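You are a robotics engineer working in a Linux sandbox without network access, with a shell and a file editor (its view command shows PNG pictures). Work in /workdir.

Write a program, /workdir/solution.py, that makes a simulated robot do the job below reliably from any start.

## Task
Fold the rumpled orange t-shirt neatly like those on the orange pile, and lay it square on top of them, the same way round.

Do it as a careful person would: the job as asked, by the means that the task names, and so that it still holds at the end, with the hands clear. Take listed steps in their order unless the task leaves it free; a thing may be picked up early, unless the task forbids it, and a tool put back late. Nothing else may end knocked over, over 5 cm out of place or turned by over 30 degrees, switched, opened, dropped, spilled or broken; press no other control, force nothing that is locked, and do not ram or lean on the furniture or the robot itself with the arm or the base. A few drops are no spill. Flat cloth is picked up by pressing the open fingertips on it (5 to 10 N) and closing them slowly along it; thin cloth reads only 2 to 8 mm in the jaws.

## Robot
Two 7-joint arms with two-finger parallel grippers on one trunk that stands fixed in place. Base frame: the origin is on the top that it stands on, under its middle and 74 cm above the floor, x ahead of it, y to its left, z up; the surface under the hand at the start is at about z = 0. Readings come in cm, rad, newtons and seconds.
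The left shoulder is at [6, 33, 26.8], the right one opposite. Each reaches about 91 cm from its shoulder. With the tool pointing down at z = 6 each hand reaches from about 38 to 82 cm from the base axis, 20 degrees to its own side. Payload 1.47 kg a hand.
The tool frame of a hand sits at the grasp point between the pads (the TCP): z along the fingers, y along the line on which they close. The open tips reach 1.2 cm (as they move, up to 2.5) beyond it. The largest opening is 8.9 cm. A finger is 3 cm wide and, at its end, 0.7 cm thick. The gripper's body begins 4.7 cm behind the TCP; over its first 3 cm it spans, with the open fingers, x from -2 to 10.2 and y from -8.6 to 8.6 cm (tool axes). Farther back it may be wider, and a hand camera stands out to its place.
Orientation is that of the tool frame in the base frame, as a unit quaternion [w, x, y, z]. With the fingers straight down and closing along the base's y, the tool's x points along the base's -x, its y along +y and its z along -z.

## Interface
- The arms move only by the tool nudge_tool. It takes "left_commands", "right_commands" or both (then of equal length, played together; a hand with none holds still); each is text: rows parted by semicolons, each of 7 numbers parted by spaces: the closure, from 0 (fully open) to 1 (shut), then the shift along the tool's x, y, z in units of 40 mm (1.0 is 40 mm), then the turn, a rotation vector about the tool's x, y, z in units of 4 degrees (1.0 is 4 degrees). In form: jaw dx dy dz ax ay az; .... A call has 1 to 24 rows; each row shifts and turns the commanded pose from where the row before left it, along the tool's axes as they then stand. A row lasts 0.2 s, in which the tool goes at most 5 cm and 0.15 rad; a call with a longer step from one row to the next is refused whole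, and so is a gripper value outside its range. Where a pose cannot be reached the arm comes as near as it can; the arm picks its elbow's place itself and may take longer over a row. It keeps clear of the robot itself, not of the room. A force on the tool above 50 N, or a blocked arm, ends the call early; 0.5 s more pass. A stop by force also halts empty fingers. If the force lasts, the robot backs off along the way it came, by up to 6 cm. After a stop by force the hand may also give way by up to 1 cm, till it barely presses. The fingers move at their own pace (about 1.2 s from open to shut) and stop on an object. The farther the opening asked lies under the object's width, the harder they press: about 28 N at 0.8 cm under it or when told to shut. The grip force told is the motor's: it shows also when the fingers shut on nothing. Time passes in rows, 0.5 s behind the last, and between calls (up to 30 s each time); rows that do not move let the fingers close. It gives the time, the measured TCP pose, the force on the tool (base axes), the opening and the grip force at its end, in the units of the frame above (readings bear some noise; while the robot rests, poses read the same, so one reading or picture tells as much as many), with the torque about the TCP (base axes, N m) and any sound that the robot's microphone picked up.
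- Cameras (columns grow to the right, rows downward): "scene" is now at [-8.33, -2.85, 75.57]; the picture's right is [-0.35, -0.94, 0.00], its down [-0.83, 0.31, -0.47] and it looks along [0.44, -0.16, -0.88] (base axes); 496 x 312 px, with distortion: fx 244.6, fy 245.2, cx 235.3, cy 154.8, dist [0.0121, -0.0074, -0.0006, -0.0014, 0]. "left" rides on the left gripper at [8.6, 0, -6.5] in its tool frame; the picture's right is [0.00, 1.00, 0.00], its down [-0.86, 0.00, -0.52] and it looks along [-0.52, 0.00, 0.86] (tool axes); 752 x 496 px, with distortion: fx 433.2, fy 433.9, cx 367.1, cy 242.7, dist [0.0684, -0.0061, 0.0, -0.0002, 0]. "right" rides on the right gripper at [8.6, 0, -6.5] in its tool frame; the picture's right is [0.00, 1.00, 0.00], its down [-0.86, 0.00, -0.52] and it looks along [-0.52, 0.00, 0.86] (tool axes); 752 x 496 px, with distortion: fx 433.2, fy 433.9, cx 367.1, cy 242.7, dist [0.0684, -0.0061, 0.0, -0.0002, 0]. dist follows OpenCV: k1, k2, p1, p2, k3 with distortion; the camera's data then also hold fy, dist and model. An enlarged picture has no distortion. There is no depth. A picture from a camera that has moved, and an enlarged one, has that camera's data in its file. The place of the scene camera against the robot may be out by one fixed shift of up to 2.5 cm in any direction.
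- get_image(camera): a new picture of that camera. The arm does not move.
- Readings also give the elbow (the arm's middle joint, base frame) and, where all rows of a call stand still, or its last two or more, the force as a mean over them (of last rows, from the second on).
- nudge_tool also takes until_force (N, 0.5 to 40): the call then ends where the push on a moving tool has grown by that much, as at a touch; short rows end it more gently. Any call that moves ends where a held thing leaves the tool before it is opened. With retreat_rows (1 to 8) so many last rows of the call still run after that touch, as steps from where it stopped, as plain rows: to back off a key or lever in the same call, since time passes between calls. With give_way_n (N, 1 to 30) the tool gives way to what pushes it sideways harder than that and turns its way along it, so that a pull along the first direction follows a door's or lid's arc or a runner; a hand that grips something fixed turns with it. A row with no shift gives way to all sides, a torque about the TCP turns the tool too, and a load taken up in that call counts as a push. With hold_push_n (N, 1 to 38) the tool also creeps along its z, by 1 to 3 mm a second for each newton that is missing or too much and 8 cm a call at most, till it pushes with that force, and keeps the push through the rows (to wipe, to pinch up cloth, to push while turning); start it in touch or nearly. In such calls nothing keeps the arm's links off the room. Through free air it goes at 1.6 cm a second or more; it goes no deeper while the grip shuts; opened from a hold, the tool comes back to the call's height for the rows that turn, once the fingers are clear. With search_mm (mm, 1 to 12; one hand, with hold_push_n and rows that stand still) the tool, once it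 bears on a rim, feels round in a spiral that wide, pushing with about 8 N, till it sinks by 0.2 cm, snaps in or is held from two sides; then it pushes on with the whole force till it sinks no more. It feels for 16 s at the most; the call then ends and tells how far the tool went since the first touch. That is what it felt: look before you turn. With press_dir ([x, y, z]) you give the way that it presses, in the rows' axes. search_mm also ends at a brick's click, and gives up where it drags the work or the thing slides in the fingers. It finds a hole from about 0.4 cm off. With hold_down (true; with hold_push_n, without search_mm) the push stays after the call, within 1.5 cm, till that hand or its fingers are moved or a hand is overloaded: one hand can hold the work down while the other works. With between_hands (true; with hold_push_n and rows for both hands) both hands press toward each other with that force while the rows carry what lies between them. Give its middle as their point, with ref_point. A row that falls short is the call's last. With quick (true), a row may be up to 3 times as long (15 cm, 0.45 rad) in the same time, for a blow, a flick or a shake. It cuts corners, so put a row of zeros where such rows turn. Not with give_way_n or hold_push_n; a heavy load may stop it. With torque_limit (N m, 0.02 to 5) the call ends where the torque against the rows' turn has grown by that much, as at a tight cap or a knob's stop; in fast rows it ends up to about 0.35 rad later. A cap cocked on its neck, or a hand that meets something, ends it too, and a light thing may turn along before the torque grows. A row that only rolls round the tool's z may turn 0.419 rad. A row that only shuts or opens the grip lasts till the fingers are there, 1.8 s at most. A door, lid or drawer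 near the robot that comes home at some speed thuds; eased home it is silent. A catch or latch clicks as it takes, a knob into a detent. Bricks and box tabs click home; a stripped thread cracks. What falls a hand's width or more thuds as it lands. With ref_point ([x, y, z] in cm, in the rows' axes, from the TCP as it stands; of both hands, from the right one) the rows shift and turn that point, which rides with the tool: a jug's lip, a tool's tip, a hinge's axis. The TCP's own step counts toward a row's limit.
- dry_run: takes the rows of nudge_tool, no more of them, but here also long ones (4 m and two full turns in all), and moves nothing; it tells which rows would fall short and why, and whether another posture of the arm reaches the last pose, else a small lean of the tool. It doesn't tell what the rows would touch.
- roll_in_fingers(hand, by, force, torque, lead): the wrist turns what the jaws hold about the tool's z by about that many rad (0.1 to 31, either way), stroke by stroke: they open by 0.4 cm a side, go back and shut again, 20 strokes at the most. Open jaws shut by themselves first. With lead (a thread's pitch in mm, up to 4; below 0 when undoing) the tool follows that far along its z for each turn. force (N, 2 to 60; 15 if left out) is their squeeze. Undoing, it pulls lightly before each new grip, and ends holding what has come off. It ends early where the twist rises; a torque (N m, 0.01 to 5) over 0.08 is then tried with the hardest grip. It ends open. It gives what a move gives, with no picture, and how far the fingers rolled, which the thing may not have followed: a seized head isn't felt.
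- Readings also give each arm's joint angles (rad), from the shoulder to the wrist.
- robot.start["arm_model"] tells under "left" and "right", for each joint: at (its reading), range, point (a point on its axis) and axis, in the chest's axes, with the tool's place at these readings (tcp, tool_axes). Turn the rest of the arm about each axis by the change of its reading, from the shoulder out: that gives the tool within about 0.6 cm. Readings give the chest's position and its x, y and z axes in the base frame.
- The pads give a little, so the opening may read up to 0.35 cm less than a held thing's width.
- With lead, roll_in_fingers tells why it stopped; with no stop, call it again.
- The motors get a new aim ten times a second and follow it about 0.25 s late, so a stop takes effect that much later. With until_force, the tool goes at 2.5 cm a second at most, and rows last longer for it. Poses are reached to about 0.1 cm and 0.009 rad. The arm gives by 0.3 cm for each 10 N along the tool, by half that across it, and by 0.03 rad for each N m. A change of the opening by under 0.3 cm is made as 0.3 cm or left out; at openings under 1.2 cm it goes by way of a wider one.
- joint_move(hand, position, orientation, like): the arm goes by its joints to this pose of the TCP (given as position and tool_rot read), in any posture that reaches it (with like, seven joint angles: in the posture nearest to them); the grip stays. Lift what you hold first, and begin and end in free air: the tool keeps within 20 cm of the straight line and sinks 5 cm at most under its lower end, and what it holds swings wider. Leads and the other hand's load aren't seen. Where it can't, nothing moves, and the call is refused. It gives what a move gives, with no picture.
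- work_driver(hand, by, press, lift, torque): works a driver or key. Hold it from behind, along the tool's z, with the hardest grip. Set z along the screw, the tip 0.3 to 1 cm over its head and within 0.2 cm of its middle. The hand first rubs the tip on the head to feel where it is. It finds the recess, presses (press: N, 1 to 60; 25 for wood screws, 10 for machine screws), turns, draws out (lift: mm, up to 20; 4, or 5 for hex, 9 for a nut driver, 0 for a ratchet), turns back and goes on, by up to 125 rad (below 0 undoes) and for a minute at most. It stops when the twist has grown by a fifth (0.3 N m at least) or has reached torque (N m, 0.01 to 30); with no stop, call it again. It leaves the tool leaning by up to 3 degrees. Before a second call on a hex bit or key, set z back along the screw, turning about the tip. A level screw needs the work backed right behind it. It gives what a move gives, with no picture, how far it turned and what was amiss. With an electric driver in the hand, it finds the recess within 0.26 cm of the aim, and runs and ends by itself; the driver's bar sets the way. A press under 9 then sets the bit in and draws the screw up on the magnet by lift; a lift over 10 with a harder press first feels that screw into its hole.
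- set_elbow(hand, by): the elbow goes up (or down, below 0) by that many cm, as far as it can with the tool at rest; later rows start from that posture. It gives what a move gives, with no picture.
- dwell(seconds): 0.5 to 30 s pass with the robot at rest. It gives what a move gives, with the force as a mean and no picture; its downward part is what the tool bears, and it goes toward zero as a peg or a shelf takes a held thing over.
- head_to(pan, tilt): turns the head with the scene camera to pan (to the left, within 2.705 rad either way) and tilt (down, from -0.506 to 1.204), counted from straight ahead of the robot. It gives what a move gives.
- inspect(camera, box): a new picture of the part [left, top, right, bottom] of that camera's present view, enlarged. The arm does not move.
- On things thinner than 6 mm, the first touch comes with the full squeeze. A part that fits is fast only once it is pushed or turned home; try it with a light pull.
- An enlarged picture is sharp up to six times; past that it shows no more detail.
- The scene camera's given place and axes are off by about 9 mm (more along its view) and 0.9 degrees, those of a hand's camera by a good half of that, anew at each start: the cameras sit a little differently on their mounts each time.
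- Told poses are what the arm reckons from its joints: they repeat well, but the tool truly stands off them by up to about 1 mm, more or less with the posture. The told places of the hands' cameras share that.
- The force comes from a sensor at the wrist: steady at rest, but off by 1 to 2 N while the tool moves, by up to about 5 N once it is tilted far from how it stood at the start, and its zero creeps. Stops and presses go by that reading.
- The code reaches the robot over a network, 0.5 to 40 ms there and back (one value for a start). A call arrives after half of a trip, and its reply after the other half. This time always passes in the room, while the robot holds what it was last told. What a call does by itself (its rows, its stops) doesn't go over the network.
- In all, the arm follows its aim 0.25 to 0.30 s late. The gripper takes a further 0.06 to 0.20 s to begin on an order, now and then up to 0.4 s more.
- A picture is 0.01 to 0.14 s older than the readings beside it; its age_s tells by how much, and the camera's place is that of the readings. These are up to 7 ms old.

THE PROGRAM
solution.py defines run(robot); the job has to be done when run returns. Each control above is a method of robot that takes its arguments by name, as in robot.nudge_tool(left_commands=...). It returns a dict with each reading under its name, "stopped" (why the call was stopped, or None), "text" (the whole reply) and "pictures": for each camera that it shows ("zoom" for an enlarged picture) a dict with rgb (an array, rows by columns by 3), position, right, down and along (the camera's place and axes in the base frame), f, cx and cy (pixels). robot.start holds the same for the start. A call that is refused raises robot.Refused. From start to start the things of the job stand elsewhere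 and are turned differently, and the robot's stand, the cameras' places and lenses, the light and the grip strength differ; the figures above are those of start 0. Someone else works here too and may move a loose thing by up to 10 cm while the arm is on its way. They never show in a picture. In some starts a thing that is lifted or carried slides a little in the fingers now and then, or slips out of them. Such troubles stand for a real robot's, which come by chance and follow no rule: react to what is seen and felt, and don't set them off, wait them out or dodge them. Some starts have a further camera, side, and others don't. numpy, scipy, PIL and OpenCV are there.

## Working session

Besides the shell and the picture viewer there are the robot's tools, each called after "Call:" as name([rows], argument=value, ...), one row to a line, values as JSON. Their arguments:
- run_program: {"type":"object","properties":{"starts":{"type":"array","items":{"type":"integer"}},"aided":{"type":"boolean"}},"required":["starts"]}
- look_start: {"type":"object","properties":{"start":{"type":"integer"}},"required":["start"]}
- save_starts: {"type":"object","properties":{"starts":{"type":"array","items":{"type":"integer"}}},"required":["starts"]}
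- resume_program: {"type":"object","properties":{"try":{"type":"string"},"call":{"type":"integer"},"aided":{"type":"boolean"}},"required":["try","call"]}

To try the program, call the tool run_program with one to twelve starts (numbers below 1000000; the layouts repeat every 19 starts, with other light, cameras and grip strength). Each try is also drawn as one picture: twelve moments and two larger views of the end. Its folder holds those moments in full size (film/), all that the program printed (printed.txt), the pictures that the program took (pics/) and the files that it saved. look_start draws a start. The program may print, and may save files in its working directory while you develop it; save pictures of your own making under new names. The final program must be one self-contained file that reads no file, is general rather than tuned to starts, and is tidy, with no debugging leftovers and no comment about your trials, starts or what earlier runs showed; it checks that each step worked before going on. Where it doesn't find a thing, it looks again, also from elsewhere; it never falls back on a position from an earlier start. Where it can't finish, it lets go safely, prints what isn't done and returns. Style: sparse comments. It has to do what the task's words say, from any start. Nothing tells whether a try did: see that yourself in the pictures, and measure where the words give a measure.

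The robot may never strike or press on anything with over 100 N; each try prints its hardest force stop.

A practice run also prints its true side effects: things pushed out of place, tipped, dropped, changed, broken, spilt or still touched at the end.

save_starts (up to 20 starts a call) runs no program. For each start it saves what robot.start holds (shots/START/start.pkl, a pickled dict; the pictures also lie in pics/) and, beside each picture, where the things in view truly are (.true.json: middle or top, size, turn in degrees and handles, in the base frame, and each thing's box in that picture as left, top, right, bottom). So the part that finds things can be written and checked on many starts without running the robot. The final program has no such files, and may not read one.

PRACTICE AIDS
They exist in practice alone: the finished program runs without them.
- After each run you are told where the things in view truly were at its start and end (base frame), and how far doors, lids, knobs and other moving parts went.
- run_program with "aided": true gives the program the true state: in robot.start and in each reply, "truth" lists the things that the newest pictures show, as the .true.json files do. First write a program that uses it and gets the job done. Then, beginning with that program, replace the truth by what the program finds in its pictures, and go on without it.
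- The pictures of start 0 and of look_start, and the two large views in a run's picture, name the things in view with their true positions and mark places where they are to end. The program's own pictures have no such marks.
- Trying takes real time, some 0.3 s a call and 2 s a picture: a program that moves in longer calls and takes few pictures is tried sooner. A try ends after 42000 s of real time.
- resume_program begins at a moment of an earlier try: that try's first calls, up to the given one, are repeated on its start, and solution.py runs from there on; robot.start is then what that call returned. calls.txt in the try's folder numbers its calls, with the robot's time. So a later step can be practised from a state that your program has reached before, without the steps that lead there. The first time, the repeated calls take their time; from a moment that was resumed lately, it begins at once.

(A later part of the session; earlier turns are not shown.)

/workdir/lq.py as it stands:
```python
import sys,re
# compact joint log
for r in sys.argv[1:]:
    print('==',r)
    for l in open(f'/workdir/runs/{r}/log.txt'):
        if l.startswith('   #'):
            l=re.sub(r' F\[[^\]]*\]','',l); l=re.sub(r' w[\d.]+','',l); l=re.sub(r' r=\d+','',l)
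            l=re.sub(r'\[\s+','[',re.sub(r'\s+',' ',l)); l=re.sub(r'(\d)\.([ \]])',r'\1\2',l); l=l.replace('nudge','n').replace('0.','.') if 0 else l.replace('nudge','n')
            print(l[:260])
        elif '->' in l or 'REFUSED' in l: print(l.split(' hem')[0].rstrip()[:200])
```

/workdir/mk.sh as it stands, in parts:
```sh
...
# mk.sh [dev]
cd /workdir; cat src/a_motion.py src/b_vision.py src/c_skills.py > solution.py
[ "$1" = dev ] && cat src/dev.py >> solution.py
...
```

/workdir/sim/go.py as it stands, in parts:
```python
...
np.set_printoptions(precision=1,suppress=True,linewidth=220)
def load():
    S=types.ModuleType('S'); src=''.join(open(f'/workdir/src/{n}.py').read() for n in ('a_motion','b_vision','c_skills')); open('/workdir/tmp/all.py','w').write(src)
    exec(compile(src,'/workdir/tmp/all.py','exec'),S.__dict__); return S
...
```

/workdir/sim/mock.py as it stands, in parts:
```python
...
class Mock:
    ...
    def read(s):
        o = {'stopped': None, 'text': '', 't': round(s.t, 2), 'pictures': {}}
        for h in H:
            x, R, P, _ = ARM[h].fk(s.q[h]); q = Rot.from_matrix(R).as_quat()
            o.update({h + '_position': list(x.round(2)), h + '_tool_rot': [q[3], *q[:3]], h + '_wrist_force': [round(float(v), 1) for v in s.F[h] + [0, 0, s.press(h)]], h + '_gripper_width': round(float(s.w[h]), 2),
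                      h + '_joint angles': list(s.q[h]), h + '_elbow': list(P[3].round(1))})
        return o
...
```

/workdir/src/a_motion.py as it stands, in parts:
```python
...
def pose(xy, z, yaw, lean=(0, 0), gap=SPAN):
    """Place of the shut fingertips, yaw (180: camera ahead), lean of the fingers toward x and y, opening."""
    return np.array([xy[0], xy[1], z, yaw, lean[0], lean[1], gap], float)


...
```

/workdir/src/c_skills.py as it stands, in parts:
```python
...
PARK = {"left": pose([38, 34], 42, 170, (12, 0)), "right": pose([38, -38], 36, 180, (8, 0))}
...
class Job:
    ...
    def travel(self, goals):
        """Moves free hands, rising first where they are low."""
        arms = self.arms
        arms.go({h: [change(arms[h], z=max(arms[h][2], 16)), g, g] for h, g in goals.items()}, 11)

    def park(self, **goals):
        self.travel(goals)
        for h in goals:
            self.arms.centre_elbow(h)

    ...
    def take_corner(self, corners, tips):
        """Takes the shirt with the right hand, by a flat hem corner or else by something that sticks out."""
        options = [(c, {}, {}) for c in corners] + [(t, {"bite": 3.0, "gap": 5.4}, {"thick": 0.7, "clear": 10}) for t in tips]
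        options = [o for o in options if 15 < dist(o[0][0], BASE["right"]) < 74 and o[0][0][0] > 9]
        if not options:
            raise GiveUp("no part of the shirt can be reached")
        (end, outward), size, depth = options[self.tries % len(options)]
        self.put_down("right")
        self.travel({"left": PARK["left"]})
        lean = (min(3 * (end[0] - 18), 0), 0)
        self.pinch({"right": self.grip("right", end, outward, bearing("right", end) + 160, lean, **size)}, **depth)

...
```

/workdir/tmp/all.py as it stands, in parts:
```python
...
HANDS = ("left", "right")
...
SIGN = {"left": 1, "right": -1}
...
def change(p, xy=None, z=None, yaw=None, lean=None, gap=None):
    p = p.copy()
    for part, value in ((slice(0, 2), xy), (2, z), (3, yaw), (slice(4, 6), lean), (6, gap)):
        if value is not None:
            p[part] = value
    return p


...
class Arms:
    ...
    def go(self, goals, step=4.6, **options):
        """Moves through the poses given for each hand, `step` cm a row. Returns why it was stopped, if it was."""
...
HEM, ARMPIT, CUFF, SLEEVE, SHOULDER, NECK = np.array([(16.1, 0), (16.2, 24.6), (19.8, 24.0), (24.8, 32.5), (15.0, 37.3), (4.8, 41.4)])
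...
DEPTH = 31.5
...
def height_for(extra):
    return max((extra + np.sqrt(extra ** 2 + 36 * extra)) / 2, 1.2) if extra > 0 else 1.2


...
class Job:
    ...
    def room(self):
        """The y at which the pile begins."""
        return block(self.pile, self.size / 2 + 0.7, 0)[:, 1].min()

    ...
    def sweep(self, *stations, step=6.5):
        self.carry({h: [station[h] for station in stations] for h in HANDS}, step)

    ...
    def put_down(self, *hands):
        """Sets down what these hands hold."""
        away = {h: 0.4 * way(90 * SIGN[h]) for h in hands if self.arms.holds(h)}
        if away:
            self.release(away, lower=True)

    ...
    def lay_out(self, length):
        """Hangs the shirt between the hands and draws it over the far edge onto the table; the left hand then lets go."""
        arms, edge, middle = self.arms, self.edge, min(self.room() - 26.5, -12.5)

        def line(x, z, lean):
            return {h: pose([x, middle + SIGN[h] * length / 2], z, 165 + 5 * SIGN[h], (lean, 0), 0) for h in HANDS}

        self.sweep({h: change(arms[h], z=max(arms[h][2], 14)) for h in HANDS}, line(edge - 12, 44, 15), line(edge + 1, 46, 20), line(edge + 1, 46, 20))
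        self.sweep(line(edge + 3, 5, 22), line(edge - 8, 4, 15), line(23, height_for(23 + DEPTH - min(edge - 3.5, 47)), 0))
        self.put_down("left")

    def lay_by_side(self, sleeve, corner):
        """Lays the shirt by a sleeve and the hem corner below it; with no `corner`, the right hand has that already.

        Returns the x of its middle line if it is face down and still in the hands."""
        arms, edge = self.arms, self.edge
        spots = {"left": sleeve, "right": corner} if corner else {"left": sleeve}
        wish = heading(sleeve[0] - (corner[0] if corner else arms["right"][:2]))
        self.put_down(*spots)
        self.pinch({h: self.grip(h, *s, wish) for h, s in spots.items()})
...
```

```bash
cd /workdir; cat kin.py; cat sim/mock.py
```

```text
import numpy as np, pickle
from scipy.spatial.transform import Rotation as Rot
_m = pickle.load(open('/workdir/shots/1/start.pkl','rb'))['arm_model']
def rodr(a, t):
    K = np.array([[0,-a[2],a[1]],[a[2],0,-a[0]],[-a[1],a[0],0]])
    return np.eye(3)+np.sin(t)*K+(1-np.cos(t))*K@K
class Arm:
    def __init__(s, h):
        m=_m[h]; s.h=h
        s.at=np.array(m['at']); s.lo,s.hi=np.array(m['range']).T
        s.P=np.array(m['point'])+[0,0,26.8]; s.A=np.array(m['axis']); s.A/=np.linalg.norm(s.A,axis=1)[:,None]
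        s.tcp=np.array(m['tcp'])+[0,0,26.8]; s.R=Rot.from_matrix(np.array(m['tool_axes']).T).as_matrix()
    def fk(s,q):
        R=np.eye(3);t=np.zeros(3);P=[];A=[]
        for i in range(7):
            P.append(R@s.P[i]+t);A.append(R@s.A[i])
            Ri=rodr(s.A[i],q[i]-s.at[i]); t=t+R@(s.P[i]-Ri@s.P[i]); R=R@Ri
        return R@s.tcp+t,R@s.R,np.array(P),np.array(A)
    def ik(s,q,p,R,it=25,null=0.0):
        q=np.array(q,float)
        for k in range(it):
            x,S,P,A=s.fk(q)
            e=np.r_[(p-x)/30,Rot.from_matrix(R@S.T).as_rotvec()]
            if np.abs(e).max()<3e-4 and k>1: break
            J=np.vstack([np.cross(A,x-P).T/30,A.T])
            w=np.ones(7)
            for _ in range(2):
                Jw=J*w
                Ji=Jw.T@np.linalg.inv(Jw@Jw.T+1e-3*np.eye(6))
                dq=w*(Ji@e)
                if k<2:
                    g=np.zeros(7); g[2]=-q[2]*null
                    g+=0.3*(np.clip(s.lo+0.25-q,0,1)-np.clip(q-s.hi+0.25,0,1))
                    dq+=w*((np.eye(7)-Ji@Jw)@g)
                bad=(q+dq>s.hi-0.03)&(dq>0)|(q+dq<s.lo+0.03)&(dq<0)
                if not bad.any(): break
                w[bad]=0.01
            dq*=min(1,0.4/(np.abs(dq).max()+1e-9))
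            q=np.clip(q+dq,s.lo+0.03,s.hi-0.03)
        x,S,_,_=s.fk(q)
        return q,np.linalg.norm(p-x),Rot.from_matrix(R@S.T).magnitude()
    def spheres(s,q,width=8.9):
        x,R,P,A=s.fk(q)
        out=[]
        def seg(a,b,r,n):
            for t in np.linspace(0,1,n): out.append([*(a+(b-a)*t),r])
        base=P[0]*[1,1,0]
        seg(base+[0,0,7],P[0],7,4)
        seg(P[0]-A[1]*7,P[0]+A[1]*7,6.5,2)
        seg(P[0],P[2],6.2,5)
        seg(P[3]-A[3]*5,P[3]+A[3]*5,6,2)
        a5=A[4]*np.sign(A[4]@(P[4]-P[3]))
        seg(P[4]-a5*30,P[4],5.2,6)
        seg(P[4]-A[5]*4,P[4]+A[5]*4,5,2)
        seg(x-R[:,2]*25,x-R[:,2]*9,4.6,5)
        out.append([*(x+R@[7.5,0,-8]),3.3]); out.append([*(x+R@[4.5,0,-11]),3.0])
        for sg in (-1,1):
            out.append([*(x+R@[0,sg*(3+width*0.38),-5]),2.2]); out.append([*(x+R@[0,sg*(width/2+0.5),0]),1.2])
        return np.array(out)
ARM={h:Arm(h) for h in ('left','right')}
def gap(a,b):
    return (np.linalg.norm(a[:,None,:3]-b[None,:,:3],axis=2)-a[:,None,3]-b[None,:,3]).min()
if __name__=='__main__':
    np.set_printoptions(precision=2,suppress=True)
    for h,q in (('left',[0.164,0.508,-0.543,2.464,1.412,2.41,-2.932]),('right',[-1.536,-0.681,0.866,1.127,0.752,2.347,2.92])):
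        x,R,P,A=ARM[h].fk(q); print(x)
    for h in ARM:
        x,R,P,A=ARM[h].fk(np.array([0,0,0,np.pi/2,0,np.pi/2,0])); print(x,R,P,A,sep='\n')
import sys, os, json, glob, pickle, time
sys.path[:0] = ['/workdir', '/workdir/sim']
import numpy as np, cv2
from scipy.spatial.transform import Rotation as Rot
import cloth as C, draw as D
from kin import ARM, gap
A = C.A; H = ('left', 'right')
EDGE = {14: 47.5, 12: 52.5, 18: 52.5, 0: 57.5, 1: 57.5, 3: 57.5, 9: 57.5, 16: 57.5}
CABLE = {**dict.fromkeys((1, 9, 16), -51), **dict.fromkeys((0, 2, 7, 12, 17, 18), -56), 3: -61, 14: -61}
class Refused(Exception): pass
def tipoff(g): return np.interp(g, [0, 2.7, 4.5, 6.5, 8.88], [2.43, 2.5, 2.36, 2.0, 1.22])
def fine_points():
    w = np.array([[1, 0, 0], [0, 1, 0], [0, 0, 1], [.34, .33, .33], [.5, .5, 0], [0, .5, .5], [.5, 0, .5]])
    return np.einsum('wk,tkd->twd', w, A.X[C.TRI][..., :3]).reshape(-1, 3)
def make_heap(seed):
    f = f'/workdir/sim/heaps/{seed}.npy'
    if os.path.exists(f): return np.load(f)
    rng = np.random.default_rng(seed); C.setup(500, c=1.25); C.lay_flat([120, 0], rng.uniform(0, 360), rng.choice([-1, 1])); A.PAR[5] = 45
    for i in range(50): C.advance()
    fr = np.zeros((2, 4, 3)); fr[:, :3] = np.eye(3)
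    for k in range(1):
        p = A.X[rng.integers(C.N), :3].copy(); m = np.linalg.norm(A.X[:, :3] - p, axis=1) < 1.2
        fr[0, 3] = p; A.FR[:, :, :3] = fr; A.PH[m] = 1; A.PL[m, :3] = A.X[m, :3] - p; A.PK[m] = 0.8; ph = rng.uniform(0, 6.3)
        for g, T in ((np.r_[120, 0, 50 - 20 * k], 1.8), (np.r_[120, 0, 50 - 20 * k], .4), (np.r_[120 + 5 * np.cos(ph), 5 * np.sin(ph), 25], .7), (np.r_[120 - 4 * np.sin(ph), 4 * np.cos(ph), 7], .7)):
            a = fr[0, 3].copy(); n = int(T / .004)
            for i in range(n): fr[0, 3] = a + (g - a) * (i + 1) / n; C.advance(fr)
        A.PH[:] = 0
        for i in range(200): C.advance()
    X = A.X[:, :3].copy(); X[:, :2] -= X[:, :2].mean(0); os.makedirs('/workdir/sim/heaps', exist_ok=True); np.save(f, X)
    return X

class Mock:
    Refused = Refused
    def __init__(s, start, flat=None, heap=None, c=1.25, mut=0.6, muc=0.45, slip=0.0, err=1.0, X=None):
        s.id = start; L = s.L = start % 19; s.rng = rng = np.random.default_rng(start)
        s.start = pickle.load(open(f'/workdir/shots/{L}/start.pkl', 'rb'))
        T = [t for f in glob.glob(f'/workdir/shots/{L}/pics/*.true.json') for t in json.load(open(f))['things']]
        s.pile = max((t for t in T if t['name'] == 'folded orange t-shirt'), key=lambda t: t['centre'][2])
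        at = next((t['centre'][:2] for t in T if t['name'] == 'orange t-shirt'), (24, -12))
        if flat is None and X is None: X = make_heap(start % 60 if heap is None else heap) + [at[0] + (3 if at[0] < 24 else 0), min(at[1], s.pile['centre'][1] - 27), 0.05]
        s.E = EDGE.get(L, 62.5); s.cable = CABLE.get(L, -46); s.slip = slip
        C.setup(s.E, (*s.pile['centre'][:2], s.pile['yaw']), c=c, mut=mut, muc=muc)
        if flat is not None: C.lay_flat(*flat)
        else: A.X[:, :3] = X; A.V[:] = 0; A.PH[:] = 0; A.NC[1] += 3
        for i in range(120): C.advance()
        s.q = {h: np.array(s.start[h + '_joint angles']) for h in H}; s.w = {h: 8.88 for h in H}; s.wc = dict(s.w); s.t = 0
        s.pose = {h: list(ARM[h].fk(s.q[h])[:2]) for h in H}; s.aim = {h: list(s.pose[h]) for h in H}
        s.grip = {h: None for h in H}; s.F = {h: np.zeros(3) for h in H}; s.still = 0; s.awake = 0; s.film = []; s.notes = []; s.lost = None
        s.err = {h: (rng.normal(size=3) * 0.28 * err, Rot.from_rotvec(rng.normal(size=3) * 0.29 * err, degrees=True).as_matrix()) for h in H}
        s.things = D.table(s.E, 60)
        a = np.radians(s.pile['yaw'] - 90); R = Rot.from_euler('z', a).as_matrix(); pc = np.r_[s.pile['centre'][:2], 0]
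        for k in range(3):
            o = pc + np.r_[rng.normal(size=2) * 0.5 * (k < 2), 1.05 + 2.05 * k]
            s.things.append((*D.box(o, (11.4, 9.4, 1.0), R), D.ORANGE * 0.7))
        P, Tq = D.quadgrid((-11.45, -9.45, 6.2), (22.9, 0, 0), (0, 18.9, 0), 2, 2)
        s.things.append((P @ R.T + pc, Tq, ('print', np.c_[P[:, 1], 30 - P[:, 0]])))
        s.things += [(*D.box((15, s.cable - 12, 11), (14, 8, 11)), (40, 60, 110)), (*D.box((40, s.cable - 10, 0.4), (0.4, 10, 0.4)), (40, 160, 70)), (*D.box((0, 0, 30), (4, 4, 30)), (170, 170, 175))]
        s.lens = s.start['pictures']; s.start = {**s.start, **s.read()}; s.start['pictures'] = {h: s.picture(h) for h in H}
    def note(s, *a):
        m = ' '.join(str(x) for x in a)
        if not s.notes or not any(n[1][:14] == m[:14] and s.t - n[0] < 3 for n in s.notes): s.notes.append((s.t, m)); print('   ! t=%.1f' % s.t, m)
    def floor(s, p):
        a = np.radians(s.pile['yaw'] - 90); d = p[:2] - s.pile['centre'][:2]
        return 6.2 if abs(d @ [np.cos(a), np.sin(a)]) < 11.45 and abs(d @ [-np.sin(a), np.cos(a)]) < 9.45 else 0 if p[0] < s.E else -74
    def tips(s, h):
        p, R = s.pose[h]; g = s.w[h]
        return np.array([p + R @ [x, y * (g / 2 + 0.35), tipoff(g)] for x in (-.9, .9) for y in (-1, 1)])
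    def press(s, h):
        if s.pose[h][0][2] > 14: return 0
        f = 0
        for t in s.tips(h):
            base = s.floor(t)
            if t[2] - base < 3:
                n = (np.linalg.norm(A.X[:, :2] - t[:2], axis=1) < 1.5).sum() / 3.2
                f = max(f, (base + 0.1 * n - t[2]) * 25)
        return f
    def read(s):
        o = {'stopped': None, 'text': '', 't': round(s.t, 2), 'pictures': {}}
        for h in H:
            x, R, P, _ = ARM[h].fk(s.q[h]); q = Rot.from_matrix(R).as_quat()
            o.update({h + '_position': list(x.round(2)), h + '_tool_rot': [q[3], *q[:3]], h + '_wrist_force': [round(float(v), 1) for v in s.F[h] + [0, 0, s.press(h)]], h + '_gripper_width': round(float(s.w[h]), 2),
                      h + '_joint angles': list(s.q[h]), h + '_elbow': list(P[3].round(1))})
        return o
    def capture(s, j, h):
        p, R = s.pose[h]; g = s.w[h]; tz = s.tips(h)[:, 2].min(); X = A.X[:, :3]
        if g < 1.5: return
        q = (X - p) @ R; near = (abs(q[:, 0]) < 1.85) & (abs(q[:, 1]) < g / 2 + 0.6) & (A.PH == 0) & (q[:, 2] > -4.5)
        base = s.floor(p + R[:, 2] * 2.4)
        if near.any() and tz - base < 2.5:
            rank = (X[near, 2][:, None] > X[near, 2]).mean(1) * near.sum() * 2.2 / (3.7 * (np.ptp(q[near, 1]) + 1.4))
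            near[np.flatnonzero(near)[base + 0.12 * rank + 0.42 < tz]] = False
        else: near &= q[:, 2] < tipoff(g) + 0.2
        if near.sum() < 1: return
        i = np.flatnonzero(near); u = np.clip(q[i, 1], -g / 2, g / 2); ua, ub = u.min(), u.max(); l = max(ub - ua, 0.3)
        layers = max(2, len(i) * 2.2 / (min(3.7, np.ptp(q[i, 0]) + 1.4) * (l + 1.4)))
        s.grip[h] = dict(i=i, q=q[i], u=u, m=(ua + ub) / 2, l=l, g0=g, w=0.085 * layers * (2 if l > 1.5 else 1.3), up=np.clip(X[i, 2] - max(base, tz - 0.5), 0, 3), air=tz - base > 2.5, thick=layers > 2.7, P=X[i].copy(), R=R.copy())
        A.PH[i] = j + 1; A.PK[i] = 0.6; s.mould(h)
    def mould(s, h):
        G = s.grip[h]; g = s.w[h]; l, m, d = G['l'], G['m'], G['u'] - G['m']; k = 1 - (g - G['w']) / (G['g0'] - G['w'] + 1e-6); k = min(max(k, 0), 1)
        if G['thick']:
            p, R = s.pose[h]; A.PL[G['i'], :3] = (G['P'] - p) @ R; return
        f = min(1, max(g - G['w'], 0) / l); y = d * f + (m * np.clip((g - l) / max(G['g0'] - l, 1e-3), 0, 1)) + np.sign(d) * (0.1 + 0.25 * G['up']) * (1 - f)
        z = G['q'][:, 2] * (1 - k) + k * (2.43 - 0.15 - 0.5 * G['up']) - (l / 2 - abs(d)) * np.sqrt(1 - f * f)
        A.PL[G['i'], :3] = np.c_[G['q'][:, 0], y + (G['q'][:, 1] - G['u']) * (1 - k), z]
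    def drop(s, h):
        A.PH[s.grip[h]['i']] = 0; s.grip[h] = None
    def run(s, goal, T):
        """move the aims to goal within T seconds"""
        n = max(1, round(T / 0.02)); a0 = {h: list(s.aim[h]) for h in H}; rv = {h: Rot.from_matrix(goal[h][1] @ a0[h][1].T).as_rotvec() for h in goal}
        for i in range(n):
            s.t += 0.02; fr0 = np.array([np.vstack([s.pose[h][1].T, s.pose[h][0]]) for h in H])
            for j, h in enumerate(H):
                if h in goal: k = (i + 1) / n; s.aim[h] = [a0[h][0] + (goal[h][0] - a0[h][0]) * k, Rot.from_rotvec(rv[h] * k).as_matrix() @ a0[h][1]]
                p, R = s.pose[h]; U, _, V = np.linalg.svd(R + (s.aim[h][1] - R) * 0.17); s.pose[h] = [p + (s.aim[h][0] - p) * 0.17, U @ V]
                G = s.grip[h]; want = max(s.wc[h], G['w'] if G else 0); dw = np.clip(want - s.w[h], -0.148, 0.148); s.w[h] += dw
                if dw < 0 and not G and s.wc[h] < 3.9 and s.w[h] < 7.5 and (s.press(h) > 0 or s.w[h] < 3.9): s.capture(j, h)
                elif G and dw < 0: s.mould(h)
                elif G and dw > 0 and s.w[h] > G['w'] + 0.5: s.drop(h)
                elif G and s.slip and s.pose[h][0][2] > 12 and s.rng.random() < s.slip * 0.02: s.drop(h); s.lost = h; s.note('SLIP', h)
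            if any(s.grip.values()): s.still = 0
            if s.still < 8:
                fr1 = np.array([np.vstack([s.pose[h][1].T, s.pose[h][0]]) for h in H]); A.FR[:, :, :3] = fr0; A.PF[:] = 0; X0 = A.X[:, :3].copy(); s.awake += 0.02
                for k in range(5): C.advance(fr0 + (fr1 - fr0) * (k + 1) / 5)
                for j, h in enumerate(H): s.F[h] += (A.PF[j, :3] / 20 * 0.6 * [3.5, 3.5, 1] - s.F[h]) * 0.2
                s.still = s.still + 1 if np.percentile(np.abs(A.X[:, :3] - X0).max(1), 99) < 0.025 else 0
            else: A.V[:] = 0; s.F = {h: np.zeros(3) for h in H}
            if s.every and round(s.t / 0.02) % round(s.every / 0.02) == 0 and s.still < 8: s.snap()
    every = 0; view = ((85, -45, 55), (33, -2, 10), (0, 0, 1), 620)
    def snap(s, cam=None, tag=''):
        im = D.render(D.camera(*(cam or s.view)), s.things + s.bodies(cut=True))[:, :, ::-1].copy()
        cv2.putText(im, '%.1f %s' % (s.t, tag), (90, 30), 0, 1, (0, 255, 255), 2); s.film.append(im[:, 80:680]); return s.film[-1]
    def bodies(s, skip=None, cut=False):
        out = []
        for h in H:
            p, R = s.pose[h]; g = s.w[h]
            for y in (-1, 1): out.append((*D.box(p + R @ [0, y * (g / 2 + 0.45), tipoff(g) - 3.2], (1.5, 0.45, 3.2), R), (14, 14, 16)))
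            S = ARM[h].spheres(s.q[h], g)
            out += [(*D.ball(b), (225, 225, 228)) for b in (S[:4] if cut else S[:21] if h == skip else S[:-4])]
        return out
    def check(s):
        S = {h: ARM[h].spheres(s.q[h], s.w[h]) for h in H}; g = gap(S['left'], S['right'])
        if g < 1:
            a, b = S['left'], S['right']; i, j = np.unravel_index(np.argmin(np.linalg.norm(a[:, None, :3] - b[None, :, :3], axis=2) - a[:, None, 3] - b[None, :, 3]), (len(a), len(b)))
            s.note('ARMS near         %.1f' % g, i, j, a[i].round(), b[j].round())
        for h in H:
            b = S[h][6:]
            if (b[:-4, 2] - b[:-4, 3])[b[:-4, 0] < s.E].min(initial=9) < 0.5: s.note('TABLE', h)
            g = gap(S[h][21:], S[h][:8])
            if g < 0: s.note('SELF', h, '%.1f' % g)
            g = (np.linalg.norm(b[:, :2], axis=1) - b[:, 3] - 5)[b[:, 2] < 85].min()
            if g < 0: s.note('POST      ', h, '%.1f' % g, s.q[h].round(1), s.pose[h][0].round(), ARM[h].fk(s.q[h])[2][3].round())
            c = b[(b[:, 1] - b[:, 3] < s.cable - 3) & (b[:, 0] - b[:, 3] < 31) & (b[:, 2] - b[:, 3] < 26)]
            if len(c): s.note('BOXES        ', h, c[0].round())
            e = ARM[h].fk(s.q[h])[2][3]
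            if e[1] < -46 and e[0] < 2 and s.t > 1.5: s.note('SIGN            ', e.round(), s.pose[h][0].round(), s.q[h].round(1))
            if any(s.floor(np.r_[c[:2] + d, 0]) > c[2] - c[3] * 0.7 + 0.3 for c in b[15:-4] for d in np.array([[1, 0], [-1, 0], [0, 1], [0, -1]]) * c[3] * 0.7): s.note('PILE', h)
            if s.press(h) > 35: s.note('PRESS', h, '%.0f' % s.press(h))
    def nudge_tool(s, left_commands=None, right_commands=None, quick=False, until_force=None, **kw):
        assert not kw, kw
        rows = {h: np.array([[float(v) for v in r.split()] for r in c.split(';')]) for h, c in zip(H, (left_commands, right_commands)) if c}
        n = {len(v) for v in rows.values()}; assert len(n) == 1; n = n.pop(); assert n <= 24
        k = 3 if quick else 1
        for v in rows.values():
            if np.linalg.norm(v[:, 1:4], axis=1).max() * 4 > 5 * k or np.radians(np.linalg.norm(v[:, 4:], axis=1).max() * 4) > 0.15 * k or v[:, 0].min() < 0 or v[:, 0].max() > 1: raise Refused(str(v))
        cmd = {h: ARM[h].fk(s.q[h])[:2] for h in rows}; stop = None; s.lost = None; F0 = {h: s.F[h] + [0, 0, s.press(h)] for h in H}
        for i in range(n):
            T = 0.2; tgt = {}; c0 = dict(cmd)
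            for h, v in rows.items():
                r = v[i]; p, R = cmd[h]; cmd[h] = (p + R @ r[1:4] * 4, R @ Rot.from_rotvec(r[4:] * 4, degrees=True).as_matrix()); s.wc[h] = 8.88 * (1 - r[0])
                if until_force: T = max(T, np.linalg.norm(r[1:4]) * 4 / 2.5)
            m = round(T / 0.1) if until_force else 1
            for j in range(m):
                for h in rows:
                    q0 = s.q[h]; s.q[h], e, a = ARM[h].ik(q0, c0[h][0] + (cmd[h][0] - c0[h][0]) * (j + 1) / m, cmd[h][1]); tgt[h] = ARM[h].fk(s.q[h])[:2]
                    if e > 0.6 or a > 0.05: s.note('SHORT   ', h, '%.1f %.2f' % (e, a), cmd[h][0].round(), s.q[h].round(2))
                    T = max(T, np.abs(q0 - s.q[h]).max() / 2.5)
                s.run(tgt, T / m); s.check()
                if until_force and any(np.linalg.norm(s.F[h] + [0, 0, s.press(h)] - F0[h]) > until_force for h in rows): stop = 'the force on the tool changed by as much as was asked'
                if s.lost: stop = 'the held thing left the tool'
                if max(np.linalg.norm(f) for f in s.F.values()) > 15: s.note('TUG', {h: s.F[h].round() for h in H})
                if stop: break
            if stop: break
        s.run({}, 0.5)
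        return {**s.read(), 'stopped': stop}
    def dwell(s, seconds): s.run({}, seconds); return s.read()
    def picture(s, h):
        p, R = ARM[h].fk(s.q[h])[:2]; old = s.lens[h]; M = np.array([[0, 1, 0], [-.855, 0, -.518], [-.518, 0, .855]]).T
        cam = lambda o, Q: dict(position=p + R @ o, **dict(zip(('right', 'down', 'along'), (R @ Q).T)), f=old['f'], fy=old['fy'], cx=old['cx'], cy=old['cy'], dist=np.zeros(5))
        o = np.array([8.6, 0, -6.5]); e = s.err[h]
        return {**cam(o, M), 'rgb': D.render(cam(o + e[0], e[1] @ M), s.things + s.bodies(h), rng=s.rng)}
    def get_image(s, camera): return {**s.read(), 'pictures': {camera: s.picture(camera)}}
    def keys(s): return A.X[C.KEY, :3].astype(float)
    def score(s):
        P = fine_points(); a = np.radians(s.pile['yaw'] - 90); R = np.array([[np.cos(a), np.sin(a)], [-np.sin(a), np.cos(a)]]); q = (P[:, :2] - s.pile['centre'][:2]) @ R.T
        lo, hi = q.min(0), q.max(0); neck = (s.keys()[4, :2] - s.pile['centre'][:2]) @ R.T; i = np.argmin(np.linalg.norm(C.UV - [0, 30], axis=1) + 9 * (C.SIDE != 1))
        over = ((np.linalg.norm(A.X[:, :2] - A.X[i, :2], axis=1) < 1.2) & (A.X[:, 2] > A.X[i, 2] + 0.25)).sum()
        edges = np.r_[lo + [11.45, 9.45], hi - [11.45, 9.45]]; rect = cv2.minAreaRect(q.astype(np.float32))
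        im = np.zeros((600, 600), np.uint8)
        for t in ((A.X[C.TRI][..., :2] - s.pile['centre'][:2]) @ R.T * 5 + 300).astype(np.int32): cv2.fillConvexPoly(im, t, 1)
        fill = im.sum() / 25 / ((rect[1][0] + .2) * (rect[1][1] + .2)); top = P[:, 2].max() - 6.2
        ok = abs(edges).max() < 2.5 and abs(hi - lo - [22.9, 18.9]).max() < 2.5 and abs(neck[1]) < 2.5 and neck[0] < -5 and over == 0 and fill > 0.85
        return dict(ok=bool(ok), edges=edges.round(1).tolist(), size=(hi - lo).round(1).tolist(), neck=neck.round(1).tolist(), over=int(over), fill=round(float(fill), 2), top=round(float(top), 1))
    def joint_move(s, hand, position, orientation, like=None):
        w, x, y, z = orientation; q, e, a = ARM[hand].ik(like, np.array(position), Rot.from_quat([x, y, z, w]).as_matrix(), it=60)
        if e > 0.3 or a > 0.03: raise Refused('no posture')
        s.q[hand] = q; s.run({hand: ARM[hand].fk(q)[:2]}, 1.5); return s.read()
    def set_elbow(s, hand, by): s.note('set_elbow'); return s.read()
```

```bash
cd /workdir; python3 lq.py 011_start0 | sed -n 14,75p | sed 's/ l\[[^]]*\] q\[[^]]*\]//' | cut -c1-150; cat sim/kmock.py | head -60
```

```text
 #23 n4 t=21.9 r[40 -15 55.3] q[-0.1 -0.4 0.4 1.6 0.1 1.6 0.4] 
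NOTE seen  [] -> tip
 #25 n3 t=23.9 r[40 -15 55.3] q[-0.1 -0.4 0.4 1.6 0.1 1.6 0.4] 
 #26 n9 t=26.4 r[24.8 3.2 5.3] q[0.1 0.2 0.9 2.5 -0.3 0.6 0.8] 
 #27 n4 t=27.7 r[24.6 3.4 3 ] q[0.2 0.3 0.8 2.5 -0.4 0.5 0.9] 
 #28 n5 t=29.2 r[25.9 0.9 3 ] q[0.1 0.2 0.9 2.5 -0.4 0.5 0.9] 
take_tip -> right t=29
 #30 n11 t=32.0 r[47.7 -3.5 56.2] q[-0.1 0.1 0.9 1.1 -0.2 1.6 0.6] 
 #32 n16 t=36.5 r[24.9 -46.3 19.4] q[-0.5 -0.9 -0.1 2.8 -0.1 1.2 -0.1] 
 #35 n8 t=39.5 r[24.8 -46.3 19.4] q[-0.5 -0.9 -0.1 2.8 -0.1 1.2 -0.1] 
 #37 n4 t=40.9 r[24.8 -46.3 19.4] q[-0.5 -0.9 -0.1 2.8 -0.1 1.2 -0.1] 
 #39 n5 t=42.4 r[24.8 -46.3 19.4] q[-0.5 -0.9 -0.1 2.8 -0.1 1.2 -0.1] 
take_lowest ->  t=42
 #41 n12 t=45.4 r[57.6 -40.2 48.4] q[-0.2 -0 0.1 1.5 0.1 1.4 -0.2] 
 #43 n13 t=49.3 r[23.9 -40.3 4.9] q[-0.4 -0.5 0 3.1 0 0.7 -0.4] 
lay_out ->  t=49
 #45 n6 t=52.4 r[23.8 -41.2 11.8] q[-0.4 -0.8 0 3 -0 1.1 -0.4] 
 #47 n7 t=54.4 r[40.1 -14.8 55.1] q[-0.4 -0.5 0.6 1.6 0.2 1.6 0.2] 
 #49 joint1 t=55.9 r[40.1 -14.8 55.1] q[0.3 -0.4 0.2 1.6 -0.1 1.6 0.5] 
NOTE seen
 #51 n6 t=60.0 r[40.1 -14.8 55.1] q[0.3 -0.4 0.2 1.6 -0.1 1.6 0.5] 
 #53 n10 t=62.7 r[50.1 -37.5 4.9] q[0.1 0.2 -0.2 2.3 0.1 0.6 -0.2] 
 #54 n4 t=64.1 r[50.2 -37.5 2.6] q[0.1 0.3 -0.2 2.3 0.1 0.5 -0.2] 
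 #55 n5 t=65.6 r[50.4 -35.3 2.7] q[0.2 0.3 -0.2 2.3 0.1 0.5 -0.1] 
take -> -0.85 t=66
 #57 n11 t=68.4 r[57.6 -34.8 47.6] q[0.2 -0.1 -0.2 1.5 -0 1.4 -0 ] 
 #59 n14 t=72.5 r[23.6 -35.2 11.6] q[0.1 -0.8 -0.2 3 -0.2 1.2 0 ] 
lay_out ->  t=72
 #61 n7 t=75.0 r[23.6 -36.3 11.9] q[0.1 -0.8 -0.2 3 -0.2 1.2 -0 ] 
 #63 n7 t=77.8 r[40.1 -15 55.1] q[0.1 -0.4 0.3 1.6 -0.1 1.6 0.4] 
NOTE seen  [] -> tip
 #65 n3 t=79.8 r[40.1 -15 55.1] q[0.1 -0.4 0.3 1.6 -0.1 1.6 0.4] 
 #66 n10 t=83.1 r[34.6 -40.7 5.4] q[0.1 -0.2 -0.5 2.9 -0.2 0.5 -0.4] 
 #67 n4 t=84.5 r[34.7 -41 3 ] q[0.2 -0.1 -0.5 2.9 -0.1 0.4 -0.5] 
 #68 n2 t=85.4 r[34.6 -40.9 2.7] q[0.2 -0.1 -0.5 2.9 -0.1 0.4 -0.5] 
 #69 n2 t=86.3 r[34.7 -40.9 2.6] q[0.2 -0.1 -0.5 2.9 -0.1 0.4 -0.5] 
 #70 n5 t=88.5 r[34 -38.5 2.9] q[0.2 -0.1 -0.4 2.9 -0.2 0.4 -0.4] 
take_tip -> right t=88
 #72 n13 t=91.7 r[47.4 -3.5 55.6] q[0.5 0 0.2 1.2 -0.1 1.6 -0.4] 
 #74 n15 t=96.0 r[25.2 -46.6 19.6] q[-0.2 -0.9 -0.4 2.8 -0.3 1.2 0.2] 
 #77 n7 t=98.8 r[25.2 -46.6 19.6] q[-0.2 -0.9 -0.4 2.8 -0.3 1.2 0.2] 
 #79 n4 t=100.1 r[25.2 -46.6 19.6] q[-0.2 -0.9 -0.4 2.8 -0.3 1.2 0.2] 
 #81 n2 t=101.1 r[25.2 -46.6 19.6] q[-0.2 -0.9 -0.4 2.8 -0.3 1.2 0.2] 
 #83 n5 t=102.7 r[25.2 -46.6 19.6] q[-0.2 -0.9 -0.4 2.8 -0.3 1.2 0.2] 
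take_lowest ->  t=103
 #85 n12 t=105.6 r[57.6 -43.9 48.2] q[0.2 -0 -0.5 1.4 0.1 1.4 -0.2] 
 #87 n13 t=109.5 r[23.9 -44.1 4.9] q[-0.2 -0.5 -0.5 3.1 -0.4 0.7 -0.3] 
lay_out ->  t=110
 #89 n6 t=112.6 r[23.7 -44.9 11.8] q[-0.2 -0.8 -0.4 3 -0.3 1 -0.3] 
 #91 n7 t=114.6 r[40 -15 55.4] q[-0.1 -0.4 0.4 1.6 0 1.6 0.4] 
NOTE seen  [-1] -> sleeves
 #94 n6 t=118.6 r[40 -15 55.3] q[-0.1 -0.4 0.4 1.6 0 1.6 0.4] 
 #96 n10 t=121.4 r[26.8 -42.8 5 ] q[-0.3 -0.5 -0.2 3.1 -0.2 0.6 -0.1] 
 #97 n4 t=122.7 r[27.2 -42.9 2.7] q[-0.2 -0.3 -0.3 3.1 -0.2 0.4 -0.1] 
 #98 n2 t=123.6 r[27.2 -42.8 2.6] q[-0.2 -0.3 -0.3 3.1 -0.2 0.4 -0.1] 
 #99 n5 t=125.7 r[27.6 -40.8 2.8] q[-0.2 -0.3 -0.2 3.1 -0.2 0.4 -0 ] 
take -> 38.4 t=126
 #101 n12 t=128.6 r[57.5 -42 47.5] q[0.1 -0.1 -0.3 1.5 0 1.4 -0.7] 
 #103 n13 t=132.5 r[23.8 -42.6 5.1] q[-0.2 -0.5 -0.3 3.1 -0.3 0.7 -0.8] 
lay_out ->  t=132
 #105 n6 t=135.6 r[23.6 -43.5 11.8] q[-0.3 -0.8 -0.3 3 -0.2 1.1 -0.8] 
 #107 n7 t=137.6 r[40.1 -15.1 55.2] q[-0.3 -0.5 0.5 1.6 0.1 1.6 0.3] 
"""kinematic rehearsal: kmock.py [full] starts"""
import sys,go,mock,numpy as np,cv2
from kin import ARM
class K(mock.Mock):
    def run(s,goal,T):
        s.t+=T
        for h in goal: s.pose[h]=list(goal[h]); s.aim[h]=list(goal[h])
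        s.w=dict(s.wc)
    def press(s,h): return 0
    fast=False
    def picture(s,h):
        if s.fast and s.old: return s.old
        s.old=super().picture(h); return s.old
    old=None
def go_one(start,full=False,verbose=False,patch=None):
    S=go.load(); exec(open('/workdir/src/reh.py').read(),S.__dict__); S.LIFT[0]=0; S.FULL=full
    m=K(start,heap=0,err=0); S.mounting_errors=lambda shots:{h:np.zeros(6) for h in S.HANDS}
    def survey(j):
        j.edge=m.E; j.pile=S.Frame(m.pile['centre'][:2],m.pile['yaw']+90); j.size=np.array([18.4,22.3]); j.top=6.2; m.fast=True
        j.park(left=S.camera_over(j.pile.origin+[16,3],50,175),right=S.OVERHEAD)
    S.Job.survey=survey; S.Job.measure_pile=lambda j,v:None
    class V:
        def __init__(s,*a): pass
        def shows_print(s,p): return False
    S.View=V
    m.stage=''; note=m.note; m.note=lambda *a: note(*a,m.stage)
    for n in 'take_tip take_lowest lay_out lay_by_side fold_near_side fold_far_side fold_hem stack'.split():
        def w(f,n):
            def g(*a,**k):
                b,m.stage=m.stage,n; r=f(*a,**k); m.stage=b; return r
            return g
        setattr(S.Job,n,w(getattr(S.Job,n),n))
    if verbose:
        nt=m.nudge_tool
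        def nudge(**k):
            o=nt(**k); print(m.stage,'t=%.1f'%m.t,*[f"{h[0]}{np.array(o[h+'_position'])} q{np.array(o[h+'_joint angles'])}" for h in S.HANDS]); return o
        m.nudge_tool=nudge
    if patch: patch(S,m)
    print('==',start,m.E,m.pile['centre'][:2],m.pile['yaw']); S.rehearse(m); return m
if __name__=='__main__':
    a=sys.argv[1:]
    for s in [int(x) for x in a if x.isdigit()] or range(19): go_one(s,'full' in a,'v' in a)
```

```bash
cd /workdir; python3 - <<'E'
p='src/c_skills.py'; s=open(p).read()
a='''        self.travel({"left": PARK["left"]})
        lean ='''
assert a in s
s=s.replace(a,'''        self.park(left=PARK["left"], right=pose([38, -26], 28, 180))
        lean =''')
open(p,'w').write(s)
p='sim/mock.py'; s=open(p).read()
s=s.replace("(j + 1) / m, cmd[h][1]); tgt","(j + 1) / m, cmd[h][1], null=0.04); tgt")
open(p,'w').write(s)
E
grep -n "def lay_flat" -A8 sim/cloth.py; (cd sim; timeout 300 python3 go.py 0 "flat=((30,-38),90,1)" > ../tmp/o7.txt 2>&1 & timeout 300 python3 go.py 14 "flat=((20,-35),90,1)" > ../tmp/o14.txt 2>&1; wait); cat tmp/o7.txt tmp/o14.txt | cut -c1-200
```

```text
222:def lay_flat(xy, deg, face=1):
223-    a = np.radians(deg); u = UV * [face, 1]
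224-    A.X[:, :2] = u @ [[np.cos(a), np.sin(a)], [-np.sin(a), np.cos(a)]] + xy; A.X[:, 2] = 0.3 + SIDE * face * 0.15; A.V[:] = 0; A.PH[:] = 0; A.NC[1] += 3
225-GHOST = True
226-def advance(frames=None):
227-    """4 ms; frames: (2,4,3) rows = tool axes and origin at the end of it"""
228-    A.DF[:, :, :3] = 0 if frames is None else (frames - A.FR[:, :, :3]) / 4
229-    if A.NC[1] % 25 == 0 and GHOST: crossings(True)
230-    detect()
  t=17 seen [1] [-38.9  89.8] corner
t=24 pinch - (15,2 w0.34) x0
t=24 take_corner - (15,2 w0.34) x0
t=36 pinch (-24,32 w0.34) (15,2 w0.34) x1
t=44 lay_out - (15,2 w0.34) x416
  t=46 seen [1] [12.4  2.2] side
t=52 pinch (23,31 w0.34) (15,2 w0.34) x429
t=59 lay_by_side 30.5 (23,31 w0.34) (15,2 w0.34) x417
t=63 fold_near_side - - x2496
  t=65 near fold [ 28.2 -37.4] 87.04 0.25 [-8.3 -7.9] [37.8 38. ] 2.96
t=65 fold_far_side FAIL - - x2460
  t=65 SETBACK the first side is not folded square
  t=66 seen [1] [-28.6   4.3] side
t=72 pinch (-23,31 w0.34) (-15,2 w0.34) x2734
t=81 lay_by_side - - x476
  t=83 seen [ 1 -1] [-26.7   1. ] [-54.8  14.1] side
t=88 pinch (24,31 w0.34) (14,1 w0.34) x1363
t=95 lay_by_side 30.5 (24,31 w0.34) (14,1 w0.34) x375
t=99 fold_near_side - - x2037
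  t=101 near fold [ 27.4 -38.5] 83.81 0.11 [-7.2 -9.2] [38.7 39.8] 7.32
t=101 fold_far_side FAIL - - x2488
  t=101 SETBACK the first side is not folded square
  t=103 seen [1] [-28.9   4.2] side
t=108 pinch (-23,31 w0.34) (-14,1 w0.37) x2588
t=117 lay_by_side - - x423
  t=119 seen [ 1 -1] [-27.3   3.1] [-55.4  16.9] side
t=125 pinch (23,31 w0.34) (14,1 w0.34) x738
t=134 lay_by_side - - x388
  t=136 seen [-1] [-55.8  17.2] corner
t=143 pinch - (-15,2 w0.34) x1253
t=143 take_corner - (-15,2 w0.34) x1253
t=155 pinch (23,33 w0.34) (-15,2 w0.34) x4978
t=163 lay_out - (-15,2 w0.34) x3413
  t=165 seen [1] [11.3  3. ] corner
t=176 pinch - (-23,32 w0.22) x4321
t=176 take_corner - (-23,32 w0.22) x4321
t=188 pinch (15,1 w0.34) (-23,32 w0.22) x4497
t=196 lay_out - (-23,32 w0.22) x3130
  t=198 seen [-1] [-24.3  34.2] sleeves
t=203 pinch (24,31 w0.34) (-23,32 w0.22) x3207
t=211 lay_out - (-23,32 w0.22) x1042
  t=213 seen [] corner
t=222 pinch - (14,1 w0.34) x2858
t=222 take_corner - (14,1 w0.34) x2858
t=234 pinch (-24,32 w0.34) (14,1 w0.34) x3179
t=242 lay_out - (14,1 w0.34) x2434
  t=244 seen [] corner
t=255 pinch - (23,32 w0.34) x3122
t=255 take_corner - (23,32 w0.34) x3122
t=267 pinch (-17,12 spread w0.34) (23,32 w0.34) x4587
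t=275 lay_out - (23,32 w0.34) x5738
  t=277 seen [] corner
t=288 pinch - (14,1 w0.34) x6607
t=288 take_corner - (14,1 w0.34) x6607
  t=17 seen [] corner
t=24 pinch - (15,2 w0.34) x0
t=24 take_corner - (15,2 w0.34) x0
t=36 pinch (-24,32 w0.34) (15,2 w0.34) x352
t=45 lay_out - (15,2 w0.34) x342
  t=46 seen [1] [13.9  7.7] corner
t=58 pinch - (23,31 w0.34) x2884
t=58 take_corner - (23,31 w0.34) x2884
t=69 pinch (-15,1 w0.34) (23,31 w0.34) x4786
t=77 lay_out - (23,31 w0.34) x2048
  t=79 seen [-1] [-20.1  41.6] sleeves
t=84 pinch (-24,31 w0.34) (23,31 w0.34) x2459
t=92 lay_out - (23,31 w0.34) x2179
  t=94 seen [] corner
t=106 pinch - (14,2 w0.34) x3756
t=106 take_corner - (14,2 w0.34) x3756
t=118 pinch (-23,32 w0.34) (14,2 w0.34) x2882
t=126 lay_out - (14,2 w0.34) x1106
  t=127 seen [] corner
t=140 pinch - (23,32 w0.34) x4244
t=140 take_corner - (23,32 w0.34) x4244
t=150 pinch (-14,2 w0.41) (23,32 w0.34) x4592
t=159 lay_out - (23,32 w0.34) x3786
  t=160 seen [] corner
t=172 pinch - (-23,31 w0.34) x4763
t=172 take_corner - (-23,31 w0.34) x4763
t=183 pinch (15,1 w0.34) (-23,31 w0.34) x4065
t=191 lay_out - (-23,31 w0.34) x2800
  t=192 seen [-1] [-19.5  39.7] sleeves
t=197 pinch (24,31 w0.34) (-23,31 w0.34) x2791
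t=206 lay_out - (-23,31 w0.34) x2361
  t=207 seen [] corner
t=219 pinch - (-14,2 w0.34) x4396
t=219 take_corner - (-14,2 w0.34) x4396
t=231 pinch (23,32 w0.34) (-14,2 w0.34) x2775
t=239 lay_out - (-14,2 w0.34) x2269
  t=241 seen [] corner
t=252 pinch - (-21,33 w0.34) x3859
t=252 take_corner - (-21,33 w0.34) x3859
t=263 pinch (14,1 w0.38) (-21,33 w0.34) x3604
t=272 lay_out - (-21,33 w0.34) x4906
  t=273 seen [] corner
t=285 pinch - (23,31 w0.34) x6657
t=285 take_corner - (23,31 w0.34) x6657
```

```bash
cd /workdir; python3 - <<'E'
p='src/c_skills.py'; s=open(p).read()
def between(a,b,new):
    global s
    i=s.index(a); j=s.index(b,i); s=s[:i]+new+s[j:]
between('''        arms, edge, middle = self.arms, self.edge, min(self.room() - 26.5, -12.5)''','    def lay_by_side(','''        arms, edge, room = self.arms, self.edge, self.room()

        def line(x, z, lean, y=min(room - 26.5, -12.5)):
            return {h: pose([x, y + SIGN[h] * length / 2], z, 165 + 5 * SIGN[h], (lean, 0), 0) for h in HANDS}

        self.sweep({h: change(arms[h], z=max(arms[h][2], 14)) for h in HANDS}, line(edge - 12, 44, 15), line(edge + 1, 46, 20), line(edge + 1, 46, 20))
        end = line(23, height_for(23 + DEPTH - min(edge - 3.5, 46)), 0, min(room - 17.5, -11))
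        self.sweep(line(edge + 3, 5, 22), line(edge - 8, 4, 15), line(edge - 15, 12, 10), end, end, {**end, "left": line(23, 10, 0)["left"]})
        self.put_down("left")

''')
open(p,'w').write(s)
p='sim/go.py'; s=open(p).read()
s=s.replace("open('/workdir/tmp/all.py','w').write(src)","src=relax(src); open('/workdir/tmp/all.py','w').write(src)")
s=s.replace("def load():","""def relax(s):
    import os
    for a,b in (('NECK[1] - 2 or','NECK[1] - 6 or'),('- NECK[1] - 1) > 3.5','- NECK[1] - 1) > 7'),('shape.cloth)) > 8','shape.cloth)) > 20'),('half).max() > 2.7','half).max() > 3.7'),('miss > 0.35 or','miss > 0.5 or')): s=s.replace(a,b)
    for kv in os.environ.get('SUB','').split(';'):
        if kv: a,b=kv.split('=>'); assert a in s; s=s.replace(a,b)
    return s
def load():""")
open(p,'w').write(s)
E
(cd sim; timeout 200 python3 go.py 0 "flat=((29,-38),0,1)" > ../tmp/o7.txt 2>&1 & timeout 200 python3 go.py 14 "flat=((19.5,-35),0,1)" > ../tmp/o14.txt 2>&1; wait); cat tmp/o7.txt tmp/o14.txt | cut -c1-200
```

```text
  t=16 SETBACK the pile is not in view
  t=30 SETBACK the pile is not in view
  t=45 SETBACK the pile is not in view
Not done: find the pile, take the shirt off the pile, spread the shirt and fold one side, fold the other side, fold the hem up, lay it on the pile, check it (the pile is not in view).
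RESULT 0 {'ok': False, 'edges': [-7.0, -46.2, 19.8, -21.9], 'size': [49.7, 43.1], 'neck': [5.8, -15.6], 'over': 0, 'fill': 0.67, 'top': -5.8} t=49 awake=0 real=5
  t=17 seen [1] [  3.9 -24.2] side
t=23 pinch (23,31 w0.34) (15,2 w0.34) x14
t=32 lay_by_side - - x1145
  t=34 seen [1] [ 11.4 -19.6] side
t=40 pinch (-23,31 w0.34) (-15,2 w0.34) x2940
t=49 lay_by_side - - x884
  t=51 seen [1] [ 12.6 -20.1] side
t=57 pinch (23,31 w0.34) (14,2 w0.34) x2412
t=66 lay_by_side - - x1823
  t=68 seen [1] [ 13.2 -18.7] side
t=74 pinch (-24,32 w0.34) (-14,1 w0.35) x2935
t=81 lay_by_side 29.0 (-24,32 w0.34) (-14,1 w0.35) x332
t=85 fold_near_side - - x1101
  t=87 near fold [ 27.  -36.6] 85.89 0.16 [-8.6 -9. ] [39.5 38.6] 0.84
t=92 pinch (17,35 spread w0.41) - x2096
t=97 draw_in - - x2427
t=102 pinch (22,30 w0.34) (14,1 w0.34) x2432
t=106 fold_far_side - - x2135
  t=108 folded [ 35.4 -18.1] 93.01 [28.6 40. ] 0.83
t=108 fold_hem FAIL - - x1870
  t=108 SETBACK the sides are not folded square
  t=110 seen [] corner
t=118 pinch - (-9,1 w0.48) x1836
t=118 take_corner - (-9,1 w0.48) x1836
t=130 pinch (23,33 w0.34) (-9,1 w0.48) x4697
t=138 lay_out - (-9,1 w0.48) x3361
  t=140 seen [] corner
t=152 pinch - (-22,31 w0.34) x6062
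t=152 take_corner - (-22,31 w0.34) x6062
t=162 pinch (18,13 spread w0.40) (-22,31 w0.34) x3793
t=171 lay_out - (-22,31 w0.34) x4745
  t=173 seen [] corner
t=184 pinch - (-13,2 w0.34) x5961
t=184 take_corner - (-13,2 w0.34) x5961
```

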